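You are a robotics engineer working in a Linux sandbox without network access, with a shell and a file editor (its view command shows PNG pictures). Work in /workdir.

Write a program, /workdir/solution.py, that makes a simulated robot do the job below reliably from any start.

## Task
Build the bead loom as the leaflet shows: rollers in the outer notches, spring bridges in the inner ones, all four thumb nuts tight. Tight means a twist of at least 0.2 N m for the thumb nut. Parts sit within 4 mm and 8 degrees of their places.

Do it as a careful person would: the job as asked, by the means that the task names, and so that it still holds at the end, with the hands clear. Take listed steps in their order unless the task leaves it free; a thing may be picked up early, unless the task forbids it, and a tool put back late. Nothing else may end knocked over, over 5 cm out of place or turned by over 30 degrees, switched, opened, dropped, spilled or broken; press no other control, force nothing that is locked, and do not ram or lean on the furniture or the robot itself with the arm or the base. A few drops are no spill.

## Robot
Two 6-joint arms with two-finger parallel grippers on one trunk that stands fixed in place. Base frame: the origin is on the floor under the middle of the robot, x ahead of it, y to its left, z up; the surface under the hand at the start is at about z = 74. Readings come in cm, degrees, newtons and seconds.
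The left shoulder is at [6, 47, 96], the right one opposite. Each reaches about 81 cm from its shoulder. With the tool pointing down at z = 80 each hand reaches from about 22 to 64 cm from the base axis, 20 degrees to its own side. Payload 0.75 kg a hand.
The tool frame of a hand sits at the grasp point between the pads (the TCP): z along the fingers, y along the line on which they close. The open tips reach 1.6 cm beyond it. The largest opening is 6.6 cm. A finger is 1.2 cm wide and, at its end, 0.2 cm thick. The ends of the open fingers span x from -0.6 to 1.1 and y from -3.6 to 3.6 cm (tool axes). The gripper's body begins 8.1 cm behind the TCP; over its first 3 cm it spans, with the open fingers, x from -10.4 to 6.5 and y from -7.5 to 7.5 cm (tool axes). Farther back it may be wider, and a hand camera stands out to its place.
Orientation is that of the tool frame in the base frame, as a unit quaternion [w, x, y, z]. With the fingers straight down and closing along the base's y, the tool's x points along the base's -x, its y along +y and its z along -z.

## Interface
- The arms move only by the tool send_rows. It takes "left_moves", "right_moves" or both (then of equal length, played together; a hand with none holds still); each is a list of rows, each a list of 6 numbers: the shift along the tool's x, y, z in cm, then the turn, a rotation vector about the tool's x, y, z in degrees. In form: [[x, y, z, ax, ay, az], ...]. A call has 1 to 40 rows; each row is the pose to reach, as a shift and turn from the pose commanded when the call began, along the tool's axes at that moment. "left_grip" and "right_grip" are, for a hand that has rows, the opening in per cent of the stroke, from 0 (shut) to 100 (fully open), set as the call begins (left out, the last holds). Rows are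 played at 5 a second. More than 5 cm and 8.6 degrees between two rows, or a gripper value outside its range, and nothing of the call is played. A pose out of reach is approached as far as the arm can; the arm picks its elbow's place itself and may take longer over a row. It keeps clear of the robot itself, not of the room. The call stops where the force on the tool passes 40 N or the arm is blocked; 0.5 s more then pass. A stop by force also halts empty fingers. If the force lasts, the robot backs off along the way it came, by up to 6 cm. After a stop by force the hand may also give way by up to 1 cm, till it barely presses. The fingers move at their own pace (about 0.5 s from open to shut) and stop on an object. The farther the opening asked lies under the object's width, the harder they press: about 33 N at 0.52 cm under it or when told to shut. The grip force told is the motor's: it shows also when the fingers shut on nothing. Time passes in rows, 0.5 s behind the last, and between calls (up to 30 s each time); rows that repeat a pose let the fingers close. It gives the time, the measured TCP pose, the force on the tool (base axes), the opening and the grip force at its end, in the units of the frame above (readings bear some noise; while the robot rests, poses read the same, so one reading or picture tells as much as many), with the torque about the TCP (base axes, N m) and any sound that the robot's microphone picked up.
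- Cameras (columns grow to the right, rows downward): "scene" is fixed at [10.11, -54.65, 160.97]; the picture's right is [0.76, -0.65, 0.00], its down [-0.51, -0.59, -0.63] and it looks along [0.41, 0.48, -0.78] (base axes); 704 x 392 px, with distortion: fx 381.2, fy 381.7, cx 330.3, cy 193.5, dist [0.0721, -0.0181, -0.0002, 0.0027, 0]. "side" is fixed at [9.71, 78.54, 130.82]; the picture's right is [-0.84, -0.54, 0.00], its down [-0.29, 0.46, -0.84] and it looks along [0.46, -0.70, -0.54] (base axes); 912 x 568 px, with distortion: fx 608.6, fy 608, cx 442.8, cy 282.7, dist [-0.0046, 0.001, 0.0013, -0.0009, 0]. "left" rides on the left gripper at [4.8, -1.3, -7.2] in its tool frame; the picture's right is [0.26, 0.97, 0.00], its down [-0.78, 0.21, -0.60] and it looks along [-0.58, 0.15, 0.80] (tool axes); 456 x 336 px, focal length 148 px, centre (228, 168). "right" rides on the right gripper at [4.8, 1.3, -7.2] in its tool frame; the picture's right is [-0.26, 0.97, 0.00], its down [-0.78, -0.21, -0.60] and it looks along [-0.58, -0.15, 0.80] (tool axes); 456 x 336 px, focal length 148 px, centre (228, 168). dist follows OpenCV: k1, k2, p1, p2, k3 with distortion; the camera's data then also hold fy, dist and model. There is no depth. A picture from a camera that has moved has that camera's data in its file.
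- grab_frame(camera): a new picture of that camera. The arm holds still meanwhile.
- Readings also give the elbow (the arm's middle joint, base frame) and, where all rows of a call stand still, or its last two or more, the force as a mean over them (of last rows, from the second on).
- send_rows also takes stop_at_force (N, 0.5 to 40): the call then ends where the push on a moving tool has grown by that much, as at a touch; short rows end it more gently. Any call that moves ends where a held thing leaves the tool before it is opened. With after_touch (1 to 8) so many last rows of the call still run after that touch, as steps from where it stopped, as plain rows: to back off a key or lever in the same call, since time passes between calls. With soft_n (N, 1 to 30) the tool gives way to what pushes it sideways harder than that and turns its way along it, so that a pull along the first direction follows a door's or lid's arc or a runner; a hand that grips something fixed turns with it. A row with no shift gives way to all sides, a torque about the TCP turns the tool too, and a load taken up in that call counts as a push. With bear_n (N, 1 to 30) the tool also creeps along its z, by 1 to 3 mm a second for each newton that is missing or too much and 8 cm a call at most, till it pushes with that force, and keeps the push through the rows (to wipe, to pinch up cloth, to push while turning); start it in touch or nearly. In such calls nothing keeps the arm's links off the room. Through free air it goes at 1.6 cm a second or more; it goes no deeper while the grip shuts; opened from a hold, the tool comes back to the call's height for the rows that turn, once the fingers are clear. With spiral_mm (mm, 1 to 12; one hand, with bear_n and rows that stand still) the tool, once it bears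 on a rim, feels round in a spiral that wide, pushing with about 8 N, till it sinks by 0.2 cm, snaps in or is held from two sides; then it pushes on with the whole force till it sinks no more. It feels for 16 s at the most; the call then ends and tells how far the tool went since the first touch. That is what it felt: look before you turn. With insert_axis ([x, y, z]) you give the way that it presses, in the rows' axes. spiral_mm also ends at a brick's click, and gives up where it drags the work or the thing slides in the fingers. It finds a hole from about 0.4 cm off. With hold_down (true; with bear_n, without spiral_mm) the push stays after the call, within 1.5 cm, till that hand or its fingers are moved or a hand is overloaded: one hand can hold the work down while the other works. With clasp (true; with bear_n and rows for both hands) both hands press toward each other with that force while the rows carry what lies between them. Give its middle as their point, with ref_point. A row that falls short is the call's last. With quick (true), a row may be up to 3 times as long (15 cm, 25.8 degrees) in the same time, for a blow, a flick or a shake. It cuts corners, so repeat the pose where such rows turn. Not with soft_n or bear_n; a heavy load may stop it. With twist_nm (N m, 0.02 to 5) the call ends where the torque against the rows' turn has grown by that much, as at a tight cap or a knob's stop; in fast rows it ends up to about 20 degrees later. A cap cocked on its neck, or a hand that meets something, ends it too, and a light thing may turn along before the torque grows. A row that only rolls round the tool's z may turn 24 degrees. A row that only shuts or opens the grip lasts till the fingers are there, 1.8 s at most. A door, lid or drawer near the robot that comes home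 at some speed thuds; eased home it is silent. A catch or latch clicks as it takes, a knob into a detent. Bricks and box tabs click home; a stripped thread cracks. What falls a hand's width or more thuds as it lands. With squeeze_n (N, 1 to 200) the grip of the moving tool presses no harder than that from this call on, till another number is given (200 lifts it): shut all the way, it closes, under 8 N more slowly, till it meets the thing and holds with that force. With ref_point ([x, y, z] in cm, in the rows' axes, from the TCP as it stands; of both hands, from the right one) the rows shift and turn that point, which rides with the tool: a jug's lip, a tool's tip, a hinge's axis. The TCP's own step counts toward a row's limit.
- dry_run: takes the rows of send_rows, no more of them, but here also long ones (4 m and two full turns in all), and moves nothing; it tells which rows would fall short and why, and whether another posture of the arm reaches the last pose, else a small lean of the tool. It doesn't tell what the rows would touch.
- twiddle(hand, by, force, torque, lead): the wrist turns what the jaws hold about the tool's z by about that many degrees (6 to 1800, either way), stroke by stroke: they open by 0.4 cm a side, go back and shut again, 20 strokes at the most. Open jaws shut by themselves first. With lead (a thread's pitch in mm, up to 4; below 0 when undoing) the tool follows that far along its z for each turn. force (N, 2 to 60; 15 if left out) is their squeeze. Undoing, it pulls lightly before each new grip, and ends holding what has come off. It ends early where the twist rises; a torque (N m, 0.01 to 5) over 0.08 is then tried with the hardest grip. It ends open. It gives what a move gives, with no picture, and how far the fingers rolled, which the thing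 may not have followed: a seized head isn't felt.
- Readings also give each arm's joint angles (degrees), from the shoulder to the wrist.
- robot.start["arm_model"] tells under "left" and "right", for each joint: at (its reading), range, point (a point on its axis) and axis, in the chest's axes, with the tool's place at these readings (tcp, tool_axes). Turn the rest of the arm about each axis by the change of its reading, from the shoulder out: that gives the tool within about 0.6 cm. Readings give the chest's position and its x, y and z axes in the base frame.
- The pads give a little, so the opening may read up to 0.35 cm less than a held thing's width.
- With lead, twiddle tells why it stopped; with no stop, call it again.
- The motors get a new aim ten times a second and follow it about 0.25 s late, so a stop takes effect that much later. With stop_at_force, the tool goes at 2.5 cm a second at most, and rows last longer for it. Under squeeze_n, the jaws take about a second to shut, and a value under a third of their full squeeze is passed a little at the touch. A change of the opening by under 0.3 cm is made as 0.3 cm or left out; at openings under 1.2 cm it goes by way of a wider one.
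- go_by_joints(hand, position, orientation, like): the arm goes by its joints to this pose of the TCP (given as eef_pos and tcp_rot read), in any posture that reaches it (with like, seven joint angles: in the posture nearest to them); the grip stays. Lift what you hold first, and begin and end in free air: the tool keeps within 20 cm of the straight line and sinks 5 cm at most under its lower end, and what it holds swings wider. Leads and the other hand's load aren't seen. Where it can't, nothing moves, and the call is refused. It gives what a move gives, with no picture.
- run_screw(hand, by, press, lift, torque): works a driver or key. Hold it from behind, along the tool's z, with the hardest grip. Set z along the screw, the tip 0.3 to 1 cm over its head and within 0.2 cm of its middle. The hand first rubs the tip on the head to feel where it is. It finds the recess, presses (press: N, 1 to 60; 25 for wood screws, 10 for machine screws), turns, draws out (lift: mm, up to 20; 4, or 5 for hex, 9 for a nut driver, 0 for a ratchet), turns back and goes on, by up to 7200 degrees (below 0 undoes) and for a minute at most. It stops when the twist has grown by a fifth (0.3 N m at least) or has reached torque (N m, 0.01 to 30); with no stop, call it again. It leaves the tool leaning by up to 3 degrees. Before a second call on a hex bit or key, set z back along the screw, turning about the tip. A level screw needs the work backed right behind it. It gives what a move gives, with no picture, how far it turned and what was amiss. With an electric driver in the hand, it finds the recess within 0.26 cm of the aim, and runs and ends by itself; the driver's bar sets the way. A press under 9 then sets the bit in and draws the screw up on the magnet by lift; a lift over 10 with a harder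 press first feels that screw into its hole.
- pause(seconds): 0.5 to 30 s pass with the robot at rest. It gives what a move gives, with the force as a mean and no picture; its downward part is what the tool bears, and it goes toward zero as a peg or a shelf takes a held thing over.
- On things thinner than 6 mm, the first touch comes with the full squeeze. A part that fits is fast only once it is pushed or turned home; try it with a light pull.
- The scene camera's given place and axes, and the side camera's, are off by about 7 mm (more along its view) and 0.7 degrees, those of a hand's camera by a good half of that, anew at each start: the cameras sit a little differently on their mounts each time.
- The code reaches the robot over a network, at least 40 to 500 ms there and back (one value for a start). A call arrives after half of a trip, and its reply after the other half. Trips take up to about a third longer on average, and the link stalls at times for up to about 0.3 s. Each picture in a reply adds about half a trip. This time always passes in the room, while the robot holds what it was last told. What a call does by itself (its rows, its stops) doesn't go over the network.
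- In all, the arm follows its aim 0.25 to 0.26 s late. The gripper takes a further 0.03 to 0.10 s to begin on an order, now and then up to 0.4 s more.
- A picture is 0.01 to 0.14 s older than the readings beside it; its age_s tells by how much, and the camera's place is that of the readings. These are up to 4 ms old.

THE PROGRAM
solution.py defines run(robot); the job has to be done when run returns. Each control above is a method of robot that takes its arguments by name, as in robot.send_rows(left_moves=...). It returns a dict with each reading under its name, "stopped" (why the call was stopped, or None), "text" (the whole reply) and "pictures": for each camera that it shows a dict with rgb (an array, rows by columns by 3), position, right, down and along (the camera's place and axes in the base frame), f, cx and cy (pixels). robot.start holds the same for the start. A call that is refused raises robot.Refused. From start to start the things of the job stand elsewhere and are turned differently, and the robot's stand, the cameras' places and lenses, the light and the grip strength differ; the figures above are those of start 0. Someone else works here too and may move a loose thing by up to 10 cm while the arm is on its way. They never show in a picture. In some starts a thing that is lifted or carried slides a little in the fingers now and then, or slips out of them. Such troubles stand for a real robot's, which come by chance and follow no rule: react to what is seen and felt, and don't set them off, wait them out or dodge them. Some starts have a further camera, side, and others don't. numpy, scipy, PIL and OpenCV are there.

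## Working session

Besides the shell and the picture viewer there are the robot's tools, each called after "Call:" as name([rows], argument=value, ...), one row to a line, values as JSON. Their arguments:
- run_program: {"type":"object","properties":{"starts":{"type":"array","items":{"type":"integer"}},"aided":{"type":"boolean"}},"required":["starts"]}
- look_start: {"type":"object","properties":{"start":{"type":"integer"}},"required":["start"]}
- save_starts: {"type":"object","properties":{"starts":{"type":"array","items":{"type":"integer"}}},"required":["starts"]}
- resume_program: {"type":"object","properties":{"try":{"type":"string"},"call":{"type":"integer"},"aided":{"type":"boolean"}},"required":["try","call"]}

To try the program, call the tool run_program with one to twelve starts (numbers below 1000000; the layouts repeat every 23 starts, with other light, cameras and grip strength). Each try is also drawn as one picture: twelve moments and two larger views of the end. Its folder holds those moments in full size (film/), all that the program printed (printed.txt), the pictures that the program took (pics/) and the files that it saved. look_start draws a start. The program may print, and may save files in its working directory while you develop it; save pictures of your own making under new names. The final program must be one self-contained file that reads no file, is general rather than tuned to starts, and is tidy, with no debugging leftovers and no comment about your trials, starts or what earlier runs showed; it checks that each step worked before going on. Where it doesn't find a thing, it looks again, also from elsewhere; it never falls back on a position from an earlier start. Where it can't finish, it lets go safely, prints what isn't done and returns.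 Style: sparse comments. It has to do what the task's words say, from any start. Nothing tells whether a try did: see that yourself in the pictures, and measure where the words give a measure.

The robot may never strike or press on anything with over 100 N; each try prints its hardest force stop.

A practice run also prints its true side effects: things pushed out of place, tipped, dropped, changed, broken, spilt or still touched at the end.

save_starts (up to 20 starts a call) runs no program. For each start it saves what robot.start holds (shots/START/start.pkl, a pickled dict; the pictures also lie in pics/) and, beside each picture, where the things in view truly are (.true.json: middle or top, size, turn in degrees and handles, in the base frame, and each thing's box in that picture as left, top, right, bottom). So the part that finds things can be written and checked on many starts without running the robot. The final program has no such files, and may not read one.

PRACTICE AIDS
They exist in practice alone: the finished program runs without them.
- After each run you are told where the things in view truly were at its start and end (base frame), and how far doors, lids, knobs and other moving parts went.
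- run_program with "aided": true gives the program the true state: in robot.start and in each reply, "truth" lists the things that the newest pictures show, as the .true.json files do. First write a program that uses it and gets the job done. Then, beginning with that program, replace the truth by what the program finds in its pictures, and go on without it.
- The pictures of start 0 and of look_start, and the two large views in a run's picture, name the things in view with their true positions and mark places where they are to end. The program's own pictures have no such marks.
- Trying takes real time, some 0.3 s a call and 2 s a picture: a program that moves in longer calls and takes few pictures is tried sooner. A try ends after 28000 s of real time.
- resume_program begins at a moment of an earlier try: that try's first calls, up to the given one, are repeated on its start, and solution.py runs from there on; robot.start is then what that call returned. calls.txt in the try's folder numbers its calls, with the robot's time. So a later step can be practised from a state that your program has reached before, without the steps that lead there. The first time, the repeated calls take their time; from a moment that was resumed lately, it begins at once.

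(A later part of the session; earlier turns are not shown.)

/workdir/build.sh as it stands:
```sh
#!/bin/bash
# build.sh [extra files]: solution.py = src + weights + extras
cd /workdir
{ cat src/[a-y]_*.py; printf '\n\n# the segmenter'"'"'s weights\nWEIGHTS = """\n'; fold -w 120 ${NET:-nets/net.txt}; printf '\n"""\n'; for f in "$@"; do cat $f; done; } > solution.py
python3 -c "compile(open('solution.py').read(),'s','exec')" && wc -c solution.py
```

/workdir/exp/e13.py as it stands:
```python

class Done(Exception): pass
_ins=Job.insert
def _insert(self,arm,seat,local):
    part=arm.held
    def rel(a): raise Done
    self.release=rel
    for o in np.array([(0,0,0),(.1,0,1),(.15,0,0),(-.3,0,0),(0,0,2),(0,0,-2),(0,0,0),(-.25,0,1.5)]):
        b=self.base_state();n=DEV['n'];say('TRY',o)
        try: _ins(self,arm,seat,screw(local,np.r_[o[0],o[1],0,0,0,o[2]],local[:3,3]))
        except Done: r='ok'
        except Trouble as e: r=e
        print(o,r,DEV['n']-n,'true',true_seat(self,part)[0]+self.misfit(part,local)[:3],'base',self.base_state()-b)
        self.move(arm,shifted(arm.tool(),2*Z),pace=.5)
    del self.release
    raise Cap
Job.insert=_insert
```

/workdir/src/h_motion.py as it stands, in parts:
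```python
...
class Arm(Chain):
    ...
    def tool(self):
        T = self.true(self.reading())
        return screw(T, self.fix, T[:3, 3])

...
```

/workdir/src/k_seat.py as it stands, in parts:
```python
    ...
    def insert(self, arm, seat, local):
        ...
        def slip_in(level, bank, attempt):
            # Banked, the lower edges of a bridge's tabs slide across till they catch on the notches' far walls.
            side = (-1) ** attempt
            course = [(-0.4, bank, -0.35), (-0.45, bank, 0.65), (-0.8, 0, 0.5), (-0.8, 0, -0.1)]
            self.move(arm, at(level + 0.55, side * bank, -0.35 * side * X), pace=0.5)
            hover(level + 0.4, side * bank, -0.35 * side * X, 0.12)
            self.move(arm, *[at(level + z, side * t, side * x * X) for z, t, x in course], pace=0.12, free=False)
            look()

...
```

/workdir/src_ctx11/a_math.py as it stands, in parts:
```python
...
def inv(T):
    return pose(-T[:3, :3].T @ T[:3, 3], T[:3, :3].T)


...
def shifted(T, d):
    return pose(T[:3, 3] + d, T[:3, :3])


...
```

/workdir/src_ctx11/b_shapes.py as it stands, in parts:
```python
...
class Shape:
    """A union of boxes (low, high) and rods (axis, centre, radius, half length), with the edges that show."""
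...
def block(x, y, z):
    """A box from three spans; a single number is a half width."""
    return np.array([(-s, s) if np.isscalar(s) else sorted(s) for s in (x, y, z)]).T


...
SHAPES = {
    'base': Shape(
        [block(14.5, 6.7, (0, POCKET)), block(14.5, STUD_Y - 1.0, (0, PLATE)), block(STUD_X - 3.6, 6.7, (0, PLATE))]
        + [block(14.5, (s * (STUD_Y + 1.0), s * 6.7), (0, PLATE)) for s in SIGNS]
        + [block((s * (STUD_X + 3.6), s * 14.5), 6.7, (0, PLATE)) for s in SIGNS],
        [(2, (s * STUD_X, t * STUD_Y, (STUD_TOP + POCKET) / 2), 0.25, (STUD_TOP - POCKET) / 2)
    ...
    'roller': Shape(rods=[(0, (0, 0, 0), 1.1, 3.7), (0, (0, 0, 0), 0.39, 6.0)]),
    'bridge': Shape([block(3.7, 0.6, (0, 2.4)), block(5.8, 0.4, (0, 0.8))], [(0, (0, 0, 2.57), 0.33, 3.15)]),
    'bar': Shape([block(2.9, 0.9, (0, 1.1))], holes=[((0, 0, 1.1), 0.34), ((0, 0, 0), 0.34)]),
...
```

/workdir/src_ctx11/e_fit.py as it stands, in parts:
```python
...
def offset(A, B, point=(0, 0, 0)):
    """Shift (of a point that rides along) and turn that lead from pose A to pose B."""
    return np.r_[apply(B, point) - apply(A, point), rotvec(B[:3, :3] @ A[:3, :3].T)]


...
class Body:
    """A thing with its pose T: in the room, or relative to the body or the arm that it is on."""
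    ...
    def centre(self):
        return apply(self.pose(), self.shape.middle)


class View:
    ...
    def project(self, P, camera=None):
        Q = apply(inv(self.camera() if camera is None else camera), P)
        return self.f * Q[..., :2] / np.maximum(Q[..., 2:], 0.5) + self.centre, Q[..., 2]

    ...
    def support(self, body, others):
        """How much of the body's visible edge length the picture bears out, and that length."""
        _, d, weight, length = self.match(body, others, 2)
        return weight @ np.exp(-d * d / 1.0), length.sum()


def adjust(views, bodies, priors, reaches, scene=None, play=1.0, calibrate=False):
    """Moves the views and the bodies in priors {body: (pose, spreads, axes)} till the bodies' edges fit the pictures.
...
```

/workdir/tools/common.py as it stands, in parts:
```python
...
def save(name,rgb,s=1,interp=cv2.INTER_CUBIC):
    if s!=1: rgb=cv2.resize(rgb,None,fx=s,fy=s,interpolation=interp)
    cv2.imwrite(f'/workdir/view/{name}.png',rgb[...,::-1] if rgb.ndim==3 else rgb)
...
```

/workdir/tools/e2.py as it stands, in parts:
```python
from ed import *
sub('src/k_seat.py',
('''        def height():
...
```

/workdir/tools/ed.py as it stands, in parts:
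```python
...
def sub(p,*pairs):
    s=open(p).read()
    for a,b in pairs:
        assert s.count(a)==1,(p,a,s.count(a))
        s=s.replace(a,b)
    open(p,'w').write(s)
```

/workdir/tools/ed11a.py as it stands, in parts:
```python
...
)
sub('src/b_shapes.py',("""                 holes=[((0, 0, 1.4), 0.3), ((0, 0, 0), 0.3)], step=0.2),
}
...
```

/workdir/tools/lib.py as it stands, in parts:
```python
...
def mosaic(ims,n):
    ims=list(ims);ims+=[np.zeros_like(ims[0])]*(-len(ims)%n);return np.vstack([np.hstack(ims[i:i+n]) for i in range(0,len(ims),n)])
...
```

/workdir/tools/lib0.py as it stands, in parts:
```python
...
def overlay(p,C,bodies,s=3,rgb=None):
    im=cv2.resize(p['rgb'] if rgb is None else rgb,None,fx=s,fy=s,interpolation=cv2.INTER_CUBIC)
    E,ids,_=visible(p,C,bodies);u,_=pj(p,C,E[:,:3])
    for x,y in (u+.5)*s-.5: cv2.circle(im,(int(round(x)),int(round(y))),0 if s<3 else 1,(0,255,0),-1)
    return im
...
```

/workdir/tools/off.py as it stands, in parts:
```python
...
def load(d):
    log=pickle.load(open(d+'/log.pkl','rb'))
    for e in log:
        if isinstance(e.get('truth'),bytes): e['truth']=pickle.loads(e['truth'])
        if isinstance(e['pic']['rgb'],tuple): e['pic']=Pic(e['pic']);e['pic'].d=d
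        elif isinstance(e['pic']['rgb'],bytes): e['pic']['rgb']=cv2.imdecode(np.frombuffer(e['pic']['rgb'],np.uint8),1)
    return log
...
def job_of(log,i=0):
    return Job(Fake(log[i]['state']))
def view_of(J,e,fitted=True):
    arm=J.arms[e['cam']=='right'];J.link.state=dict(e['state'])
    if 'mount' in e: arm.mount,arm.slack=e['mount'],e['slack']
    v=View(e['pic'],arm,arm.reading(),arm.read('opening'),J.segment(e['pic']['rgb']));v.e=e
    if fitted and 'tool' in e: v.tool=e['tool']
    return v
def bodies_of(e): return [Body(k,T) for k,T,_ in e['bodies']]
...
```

```bash
cd /workdir/tools; cat th.py; cat off.py | cut -c1-220; grep -h -A2 "take.*bridge" ../runs/022*/dev.txt | grep held | cut -c1-75 | head -26
```

```text
"""th.py run n0 n1: held part, believed vs true, in base axes"""
from off import *
log=load('../runs/'+sys.argv[1]);N={'cheek':'loom cheek','roller':'warp roller','bridge':'spring bridge','bar':'clamp bar','nut':'thumb nut'}
for e in log:
    if int(sys.argv[2])<=e['n']<=int(sys.argv[3]) and e.get('bodies'):
        h=[Body(k,T) for k,T,s in e['bodies'] if s=='held'];b=[t for t in e['truth'] if t['name']=='loom base']
        if not h: continue
        h=h[0];B0=e['bodies'][0][1];c=[t for t in e['truth'] if t['name']==N[h.kind]]
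        if not b or not c: continue
        B=pose([*b[0]['centre'][:2],TABLE],rot(Z*b[0]['yaw']));B=B@pose(R=rot(Z*(180*(B[:3,0]@B0[:3,0]<0))));w=apply(inv(B0),h.centre())
        t=min(c,key=lambda t:np.linalg.norm(apply(inv(B),t['centre'])-w))
        print(e['n'],h.kind,'believed',w.round(2),'true',apply(inv(B),t['centre']).round(2),'tilt',t['tilt'],'in hand',apply(inv(e['tool']),h.centre()).round(2))
"""offline job from a run's log"""
import os; os.environ.setdefault('OPENBLAS_NUM_THREADS','1')
from lib import *
exec(compile(''.join(open(f).read() for f in sorted(glob.glob('/workdir/src/[h-y]_*.py'))),'h-y','exec'))
WEIGHTS=open(os.environ.get('NET','/workdir/nets/net.txt')).read()
class Pic(dict):
    def __getitem__(s,k):
        x=dict.__getitem__(s,k)
        if k!='rgb': return x
        with open(s.d+'/'+x[0],'rb') as f: f.seek(x[1]);return cv2.imdecode(np.frombuffer(f.read(x[2]),np.uint8),1)
def load(d):
    log=pickle.load(open(d+'/log.pkl','rb'))
    for e in log:
        if isinstance(e.get('truth'),bytes): e['truth']=pickle.loads(e['truth'])
        if isinstance(e['pic']['rgb'],tuple): e['pic']=Pic(e['pic']);e['pic'].d=d
        elif isinstance(e['pic']['rgb'],bytes): e['pic']['rgb']=cv2.imdecode(np.frombuffer(e['pic']['rgb'],np.uint8),1)
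    return log
class Fake:
    def __init__(s,st): s.start=st
def job_of(log,i=0):
    return Job(Fake(log[i]['state']))
def view_of(J,e,fitted=True):
    arm=J.arms[e['cam']=='right'];J.link.state=dict(e['state'])
    if 'mount' in e: arm.mount,arm.slack=e['mount'],e['slack']
    v=View(e['pic'],arm,arm.reading(),arm.read('opening'),J.segment(e['pic']['rgb']));v.e=e
    if fitted and 'tool' in e: v.tool=e['tool']
    return v
def bodies_of(e): return [Body(k,T) for k,T,_ in e['bodies']]
def scene_of(J,es):
    """the logged scene of these survey entries"""
    S=Scene.__new__(Scene);S.views=[view_of(J,e) for e in es];B=bodies_of(es[-1]);S.base,S.mats,S.parts=B[0],B[1:3],B[3:]
    for b,(k,T,st) in zip(B,es[-1]['bodies']):
        if st=='seat':
            b.on,b.T=S.base,inv(S.base.T)@T;min([s for s in J.seats if s.kind==k],key=lambda s:gap(s.T,b.T)[0]).part=b
    S.map_clutter();J.scene=S;return S
[476 1069s]   held [-0.06  0.02  0.17 -1.12 -1.23 -0.09] support [167. 199.
[509 1138s]   held [-0.06 -0.02  0.33  0.39 -1.29  0.25] support [146. 203.
[611 1345s]   held [-0.09 -0.02  0.16 -0.62 -0.95  0.26] support [142. 199.
[369 696s]   held [-0.1  -0.01  0.3  -0.46 -0.63  0.33] support [170. 214.]
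[402 758s]   held [ 0.09  0.01  0.28  0.88 -0.55  0.24] support [126. 205.]
[404 766s]   held [-0.01 -0.01  0.23 -0.58 -0.46  0.07] support [132. 203.]
[290 557s]   held [-0.01  0.    0.09 -0.74 -0.47  0.14] support [148. 203.]
[315 604s]   held [-0.07 -0.03  0.37 -0.45 -1.03  0.01] support [131. 197.]
[369 670s]   held [-0.12 -0.02  0.3   0.35 -1.23  0.07] support [154. 198.]
[400 718s]   held [-0.08  0.01  0.09 -0.06 -0.15 -0.37] support [142. 203.]
[402 723s]   held [-0.03 -0.    0.43  0.33 -0.09  0.55] support [127. 205.]
[417 750s]   held [-0.06  0.04  0.31  1.06 -0.28 -0.12] support [133. 156.]
[446 796s]   held [-0.02 -0.02  0.25 -0.51 -0.44 -0.01] support [138. 187.]
[300 637s]   held [-0.1  -0.02  0.35  0.35 -0.9   0.23] support [142. 179.]
[400 843s]   held [-0.06  0.    0.14 -0.   -0.54  0.2 ] support [134. 200.]
[451 934s]   held [-0.03 -0.03  0.27 -0.01 -0.55 -0.07] support [154. 199.]
[299 515s]   held [-0.12 -0.02  0.22 -0.92 -0.58  0.25] support [148. 198.]
[324 555s]   held [-0.11  0.01  0.08  0.17 -0.99  0.18] support [130. 182.]
[326 560s]   held [-0.01  0.    0.36  0.2   0.84  0.11] support [122. 182.]
[467 907s]   held [-0.12 -0.03  0.24  0.18 -1.08  0.12] support [133. 189.]
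[495 953s]   held [-0.09  0.02  0.08 -0.32 -0.45  0.3 ] support [112. 165.]
[295 534s]   held [-0.06  0.03  0.27  0.08 -0.53  0.2 ] support [134. 159.]
[409 719s]   held [-0.04  0.04  0.33 -0.16 -0.79  0.21] support [136. 162.]
[517 898s]   held [-0.07  0.04  0.35 -0.25 -0.64  0.02] support [141. 164.]
[543 940s]   held [ 0.04 -0.03  0.25 -0.73  0.51 -0.18] support [107. 159.]
[299 544s]   held [-0.03  0.02  0.15 -0.26 -0.73  0.27] support [140. 178.]
```

```bash
cd /workdir/tools; cat > t_br.py <<'EOF'
from off import *
ims=[]
for run,ns in (('022_start133',(287,289,295)),('022_start117',(361,363,369))):
    log=load('../runs/'+run);J=job_of(log)
    for n in ns:
        e=min(log,key=lambda e:abs(e['n']-n));v=view_of(J,e)
        b=min((b for b in bodies_of(e) if b.kind=='bridge'),key=lambda b:np.linalg.norm(b.centre()-v.tool[:3,3]))
        t=min((t for t in e['truth'] if 'bridge' in t['name']),key=lambda t:np.linalg.norm(t['centre']-b.centre()));print(b.centre(),t['centre'],t.get('size'))
        if n==ns[-1]: b.T=shifted(b.T,v.tool[:3,:3]@[.08,0,-.28])
        s=5;u=v.project(b.centre())[0].astype(int);x0,y0=np.clip(u-[45,70],0,[366,216])
        ims.append(overlay(v,[b],s,.7)[y0*s:(y0+120)*s,x0*s:(x0+90)*s])
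save('a',mosaic(ims,3))
EOF
python3 t_br.py
```

```text
[49.77 36.35 76.21] [49.6, 36.6, 76.3] [1.2, 11.6, 2.9]
[49.76 36.39 76.31] [49.6, 36.6, 76.3] [1.2, 11.6, 2.9]
[49.72 36.34 78.93] [49.6, 36.5, 79.2] [1.2, 11.6, 2.9]
[ 48.35 -33.86  76.37] [49.1, -33.3, 76.3] [1.2, 11.6, 2.9]
[ 48.35 -33.86  76.37] [49.1, -33.3, 76.3] [1.2, 11.6, 2.9]
[ 48.27 -33.72  78.78] [49.0, -33.1, 79.0] [1.2, 11.6, 2.9]
```

View /workdir/view/a.png

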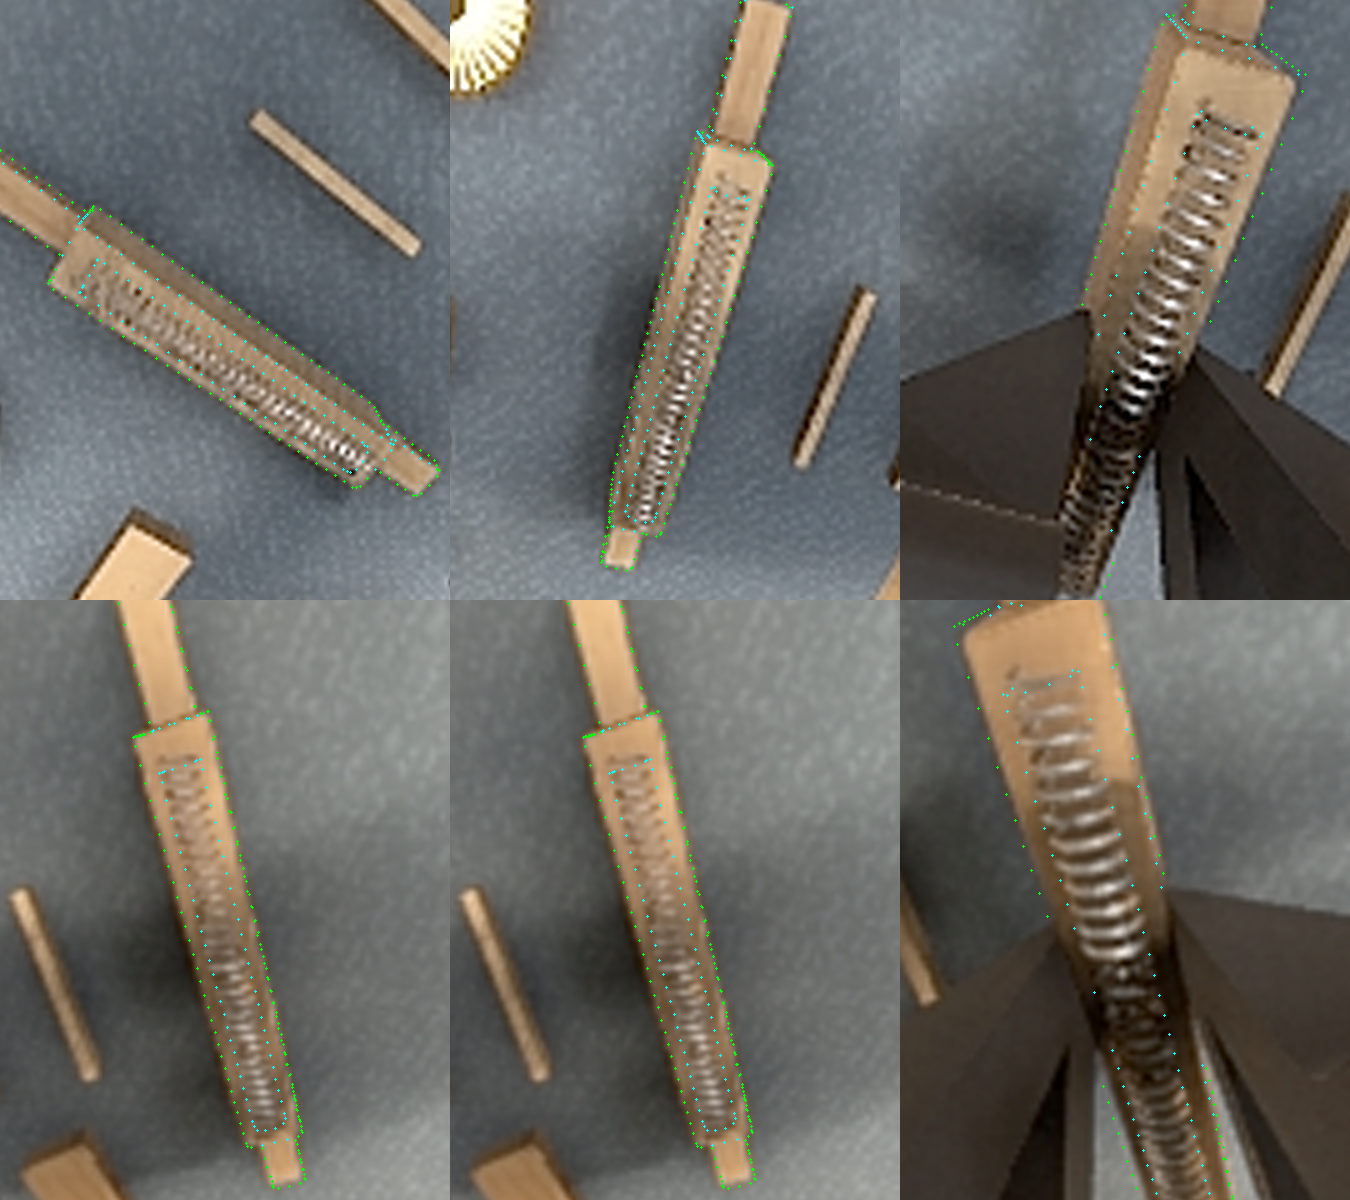

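```bash
cd /workdir/tools; cat > t_br.py <<'EOF'
from off import *
D=[]
for d in sorted(glob.glob('../runs/022*')):
    log=load(d);J=job_of(log);prev=False;k=0
    for e in log:
        h=[T for kk,T,s in e.get('bodies') or [] if s=='held' and kk=='bridge']
        if h and not prev and k<2:
            J=job_of(log);v=view_of(J,e);b=Body('bridge',h[0]);k+=1
            t=min((t for t in e['truth'] if 'bridge' in t['name']),key=lambda t:np.linalg.norm(t['centre']-b.centre()))
            D.append((v,inv(v.tool)@shifted(h[0],(t['centre'][2]-b.centre()[2])*Z),t['centre'][2]))
        prev=bool(h)
print(len(D))
def ev(L,W,top,sz,sr,sl,tw=.4,th=.8):
    SHAPES['bridge']=Shape([block(L,W,(0,top)),block(5.8,tw,(0,th))],[(0,(0,0,sz),sr,sl)] if sr else []);out=[]
    for v,T,z in D:
        b=Body('bridge',T,v.arm);adjust([v],[b],{b:(T,[.4,.06,.4,2,8,2],v.tool[:3,:3])},[4,3,2,2],play=0);f,l=v.support(b,[])
        out.append(np.r_[offset(T,b.T,[0,0,1.45]),f/l,f])
    o=np.array(out);print((L,W,top,sz,sr,sl,tw,th),np.median(o,0).round(2),o[:,:6].std(0).round(2),flush=True)
np.set_printoptions(suppress=True,linewidth=200)
for a in eval(sys.argv[1]): ev(*a)
EOF
python3 t_br.py "[(3.7,.6,2.4,2.57,.33,3.15)]+[(3.7,W,t,0,0,0) for W in (.6,.57) for t in (2.4,2.3,2.2,2.1)]+[(3.7,.6,2.2,z,r,3.15) for z,r in ((2.57,.33),(2.5,.4),(2.55,.35),(2.6,.3),(2.4,.35))]"
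```

```text
22
(3.7, 0.6, 2.4, 2.57, 0.33, 3.15, 0.4, 0.8) [ -0.     0.     0.18  -0.01  -0.05   0.     0.74 139.46] [0.   0.01 0.08 0.14 0.43 0.06]
(3.7, 0.6, 2.4, 0, 0, 0, 0.4, 0.8) [ -0.    -0.     0.19  -0.03   0.05  -0.04   0.81 102.07] [0.01 0.01 0.08 0.55 0.28 0.09]
(3.7, 0.6, 2.3, 0, 0, 0, 0.4, 0.8) [ -0.01   0.     0.13   0.03   0.07  -0.06   0.79 100.97] [0.01 0.01 0.08 0.37 0.36 0.09]
(3.7, 0.6, 2.2, 0, 0, 0, 0.4, 0.8) [-0.01  0.    0.06  0.35 -0.07 -0.09  0.76 98.91] [0.01 0.01 0.09 0.51 0.48 0.12]
(3.7, 0.6, 2.1, 0, 0, 0, 0.4, 0.8) [-0.01  0.    0.01  0.58 -0.24 -0.11  0.75 96.61] [0.01 0.02 0.1  0.8  0.61 0.18]
(3.7, 0.57, 2.4, 0, 0, 0, 0.4, 0.8) [  0.     0.     0.12  -0.17  -0.07  -0.03   0.78 102.47] [0.01 0.02 0.07 0.34 0.48 0.12]
(3.7, 0.57, 2.3, 0, 0, 0, 0.4, 0.8) [-0.   -0.    0.04  0.14 -0.43 -0.02  0.76 99.13] [0.01 0.02 0.08 0.54 0.62 0.11]
(3.7, 0.57, 2.2, 0, 0, 0, 0.4, 0.8) [-0.    0.   -0.03  0.34 -0.41 -0.05  0.74 95.82] [0.01 0.02 0.08 0.79 0.71 0.15]
(3.7, 0.57, 2.1, 0, 0, 0, 0.4, 0.8) [-0.01 -0.   -0.09  0.47 -0.74 -0.08  0.71 94.75] [0.01 0.01 0.1  1.01 0.69 0.15]
(3.7, 0.6, 2.2, 2.57, 0.33, 3.15, 0.4, 0.8) [ -0.     0.01   0.06   0.17  -0.42  -0.05   0.72 137.75] [0.01 0.01 0.09 0.33 0.47 0.09]
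(3.7, 0.6, 2.2, 2.5, 0.4, 3.15, 0.4, 0.8) [ -0.01   0.02   0.05   0.72  -0.54  -0.16   0.64 121.44] [0.01 0.03 0.09 1.1  0.41 0.21]
(3.7, 0.6, 2.2, 2.55, 0.35, 3.15, 0.4, 0.8) [ -0.01   0.01   0.11   0.25  -0.25  -0.05   0.7  133.91] [0.01 0.01 0.1  0.42 0.53 0.1 ]
(3.7, 0.6, 2.2, 2.6, 0.3, 3.15, 0.4, 0.8) [ -0.01   0.     0.08   0.1   -0.37  -0.03   0.71 136.63] [0.01 0.01 0.1  0.37 0.46 0.08]
(3.7, 0.6, 2.2, 2.4, 0.35, 3.15, 0.4, 0.8) [ -0.01   0.     0.1    0.04  -0.16  -0.09   0.71 133.64] [0.01 0.01 0.11 0.57 0.57 0.1 ]
```

```bash
cd /workdir/tools; cat >> t_br.py <<'EOF'
def sc(p):
    L,W,top,sz,sr,sl=p
    SHAPES['bridge']=Shape([block(L,W,(0,top)),block(5.8,.4,(0,.8))],[(0,(0,0,sz),sr,sl)]);o=[]
    for v,T,z in D:
        b=Body('bridge',T,v.arm);adjust([v],[b],{b:(T,[.1,.06,.02,2,1,2],v.tool[:3,:3])},[3,2,2],play=0);f,l=v.support(b,[]);o.append(f/l)
    return np.mean(o)
p=np.array([3.68,.58,2.3,2.55,.33,3.15]);best=sc(p)
for st in (1,1,.5,.5):
    for i,d in enumerate(np.array([.05,.02,.06,.08,.03,.06])*st):
        for s in (-1,1):
            while True:
                q=p+s*d*np.eye(6)[i];c=sc(q)
                if c<=best: break
                p,best=q,c
    print(p,best)
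ev(*p.round(3))
EOF
python3 t_br.py "[]"; cat > t_hb.py <<'EOF'
from off import *
R=collections.defaultdict(list);N={'cheek':'loom cheek','roller':'warp roller','bridge':'spring bridge','bar':'clamp bar','nut':'thumb nut'}
for d in sorted(glob.glob('../runs/022*')):
    prev=False
    for e in load(d):
        h=[Body(k,T) for k,T,s in e.get('bodies') or [] if s=='held']
        if h and not prev:
            b=h[0];c=[t for t in e['truth'] if t['name']==N[b.kind] and np.linalg.norm(t['centre']-b.centre())<2.5]
            if c: R[b.kind].append(c[0]['centre'][2]-b.centre()[2])
        prev=bool(h)
for k,v in R.items(): print(k,len(v),np.percentile(v,[10,50,90]).round(2))
EOF
python3 t_hb.py
```

```text
22
[3.73 0.58 2.3  2.63 0.33 3.03] 0.7242329800804389
[3.73 0.58 2.36 2.63 0.33 3.03] 0.7280007070418503
[3.73 0.58 2.36 2.63 0.32 3.  ] 0.7312136959386258
[3.73 0.58 2.33 2.59 0.32 3.03] 0.7337812368985223
(np.float64(3.73), np.float64(0.58), np.float64(2.33), np.float64(2.59), np.float64(0.315), np.float64(3.03), 0.4, 0.8) [ -0.02  -0.     0.09  -0.13   0.5   -0.05   0.75 141.61] [0.01 0.02 0.07 0.28 0.52 0.1 ]
cheek 49 [-0.06  0.08  0.22]
roller 24 [0.   0.09 0.19]
bridge 26 [0.1  0.25 0.36]
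bar 44 [0.05 0.14 0.22]
nut 36 [-0.07  0.11  0.33]
```

```bash
cd /workdir; cat > tools/p1.py <<'EOF'
from ed import *
sub('src/b_shapes.py',("[block(3.7, 0.6, (0, 2.4)), block(5.8, 0.4, (0, 0.8))], [(0, (0, 0, 2.57), 0.33, 3.15)]","[block(3.7, 0.58, (0, 2.32)), block(5.8, 0.4, (0, 0.8))], [(0, (0, 0, 2.58), 0.32, 3.04)]"))
sub('src/k_seat.py',("[(-0.4, bank, -0.35), (-0.45, bank, 0.65), (-0.8, 0, 0.5), (-0.8, 0, -0.1)]","[(-0.45, bank, -0.35), (-0.6, bank, 0.8), (-0.9, 0, 0.6), (-0.9, 0, -0.1)]"))
EOF
cd tools; python3 p1.py; cd ..; ./build.sh exp/resume.py exp/dev.py exp/e13.py
```

```text
346795 solution.py
```

Call:
resume_program(try="022_start133", call=285, aided=true)

```text
start 133: the program ran to its end; ended at 747 s after 131 calls; force stops 0; side effects: none; picture: runs/034_start133/film.png
truly, at the start (base frame, cm): loom base middle [48.3, 4.4, 78.4], turned -31.0 degrees; warp roller middle [49.2, 41.6, 75.9], turned -85.0 degrees; spring bridge middle [49.6, 36.7, 76.3], turned -85.0 degrees; loom cheek middle [64.1, 29.7, 77.5], turned -167.0 degrees; clamp bar middle [57.0, 29.6, 75.3], turned -85.0 degrees; loom cheek middle [61.8, 40.4, 77.5], turned -85.0 degrees; clamp bar middle [51.6, 29.1, 75.3], turned -85.0 degrees; warp roller middle [51.2, -34.1, 75.7], turned 171.0 degrees; spring bridge middle [43.1, -33.7, 76.1], turned 178.0 degrees; loom cheek middle [62.0, -27.5, 77.5], turned 51.0 degrees; clamp bar middle [39.6, -23.0, 74.8], turned -86.0 degrees; loom cheek middle [72.5, -32.0, 76.7], turned -154.0 degrees; clamp bar middle [50.2, -19.6, 75.3], turned 40.0 degrees; thumb nut middle [53.9, 20.8, 74.7], turned 73.0 degrees; thumb nut middle [45.6, 31.2, 75.5], turned 95.0 degrees; thumb nut middle [60.6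, -16.6, 75.5], turned -176.0 degrees
truly, at the end (base frame, cm): loom base middle [38.2, 4.7, 78.4], turned -100.0 degrees; warp roller middle [40.2, 16.4, 80.0], turned -100.0 degrees; spring bridge middle [49.5, 36.7, 76.3], turned -85.0 degrees; loom cheek middle [44.8, 13.7, 78.2], turned 80.0 degrees; clamp bar middle [57.1, 29.5, 75.3], turned -85.0 degrees; loom cheek middle [35.3, 15.4, 78.2], turned -100.0 degrees; clamp bar middle [51.6, 29.0, 75.3], turned -85.0 degrees; warp roller middle [36.1, -7.0, 80.0], turned 80.0 degrees; spring bridge middle [43.1, -33.7, 76.1], turned 178.0 degrees; loom cheek middle [31.7, -4.3, 78.2], turned 80.0 degrees; clamp bar middle [39.6, -23.0, 74.8], turned -86.0 degrees; loom cheek middle [41.2, -6.0, 78.2], turned -101.0 degrees; clamp bar middle [50.2, -19.6, 75.3], turned 40.0 degrees; thumb nut middle [53.9, 20.8, 74.7], turned 73.0 degrees; thumb nut middle [45.6, 31.1, 75.5], turned 95.0 degrees; thumb nut middle [60.6, -16.6, 75.5], turned -176.0 degrees
[0. 0. 0.] ok 16 true [0.08 0.01 0.04] base [0.4  0.21 1.75]
[0.1 0.  1. ] ok 14 true [0.04 0.2  0.14] base [ 0.15 -0.23 -0.38]
[0.15 0.   0.  ] ok 9 true [0.06 0.11 0.04] base [ 0.1  -0.28 -0.27]
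[-0.3  0.   0. ] ok 15 true [-0.06  0.19  0.04] base [0.   0.04 0.01]
[0. 0. 2.] ok 14 true [0.04 0.2  0.04] base [ 0.03 -0.06  0.18]
[ 0.  0. -2.] ok 9 true [-0.07  0.28  0.04] base [-0.01  0.03 -0.26]
[0. 0. 0.] ok 10 true [0.04 0.2  0.04] base [-0.   -0.07  0.17]
[-0.25  0.    1.5 ] ok 17 true [-0.04  0.09  0.04] base [0.03 0.05 0.08]
Not done: 2 bridge(s) not in place, 4 bar(s) not in place, 4 nut(s) not in place, 4 nut(s) not tight
CAP
seated ccccrr---------- cpu 12 ['134604']
```

```bash
cd /workdir; sed -i 's/(-0.6, bank, 0.8), (-0.9, 0, 0.6)/(-0.6, bank, 0.75), (-0.9, 0, 0.5)/' src/k_seat.py; ./build.sh exp/dev.py
```

```text
307920 solution.py
```

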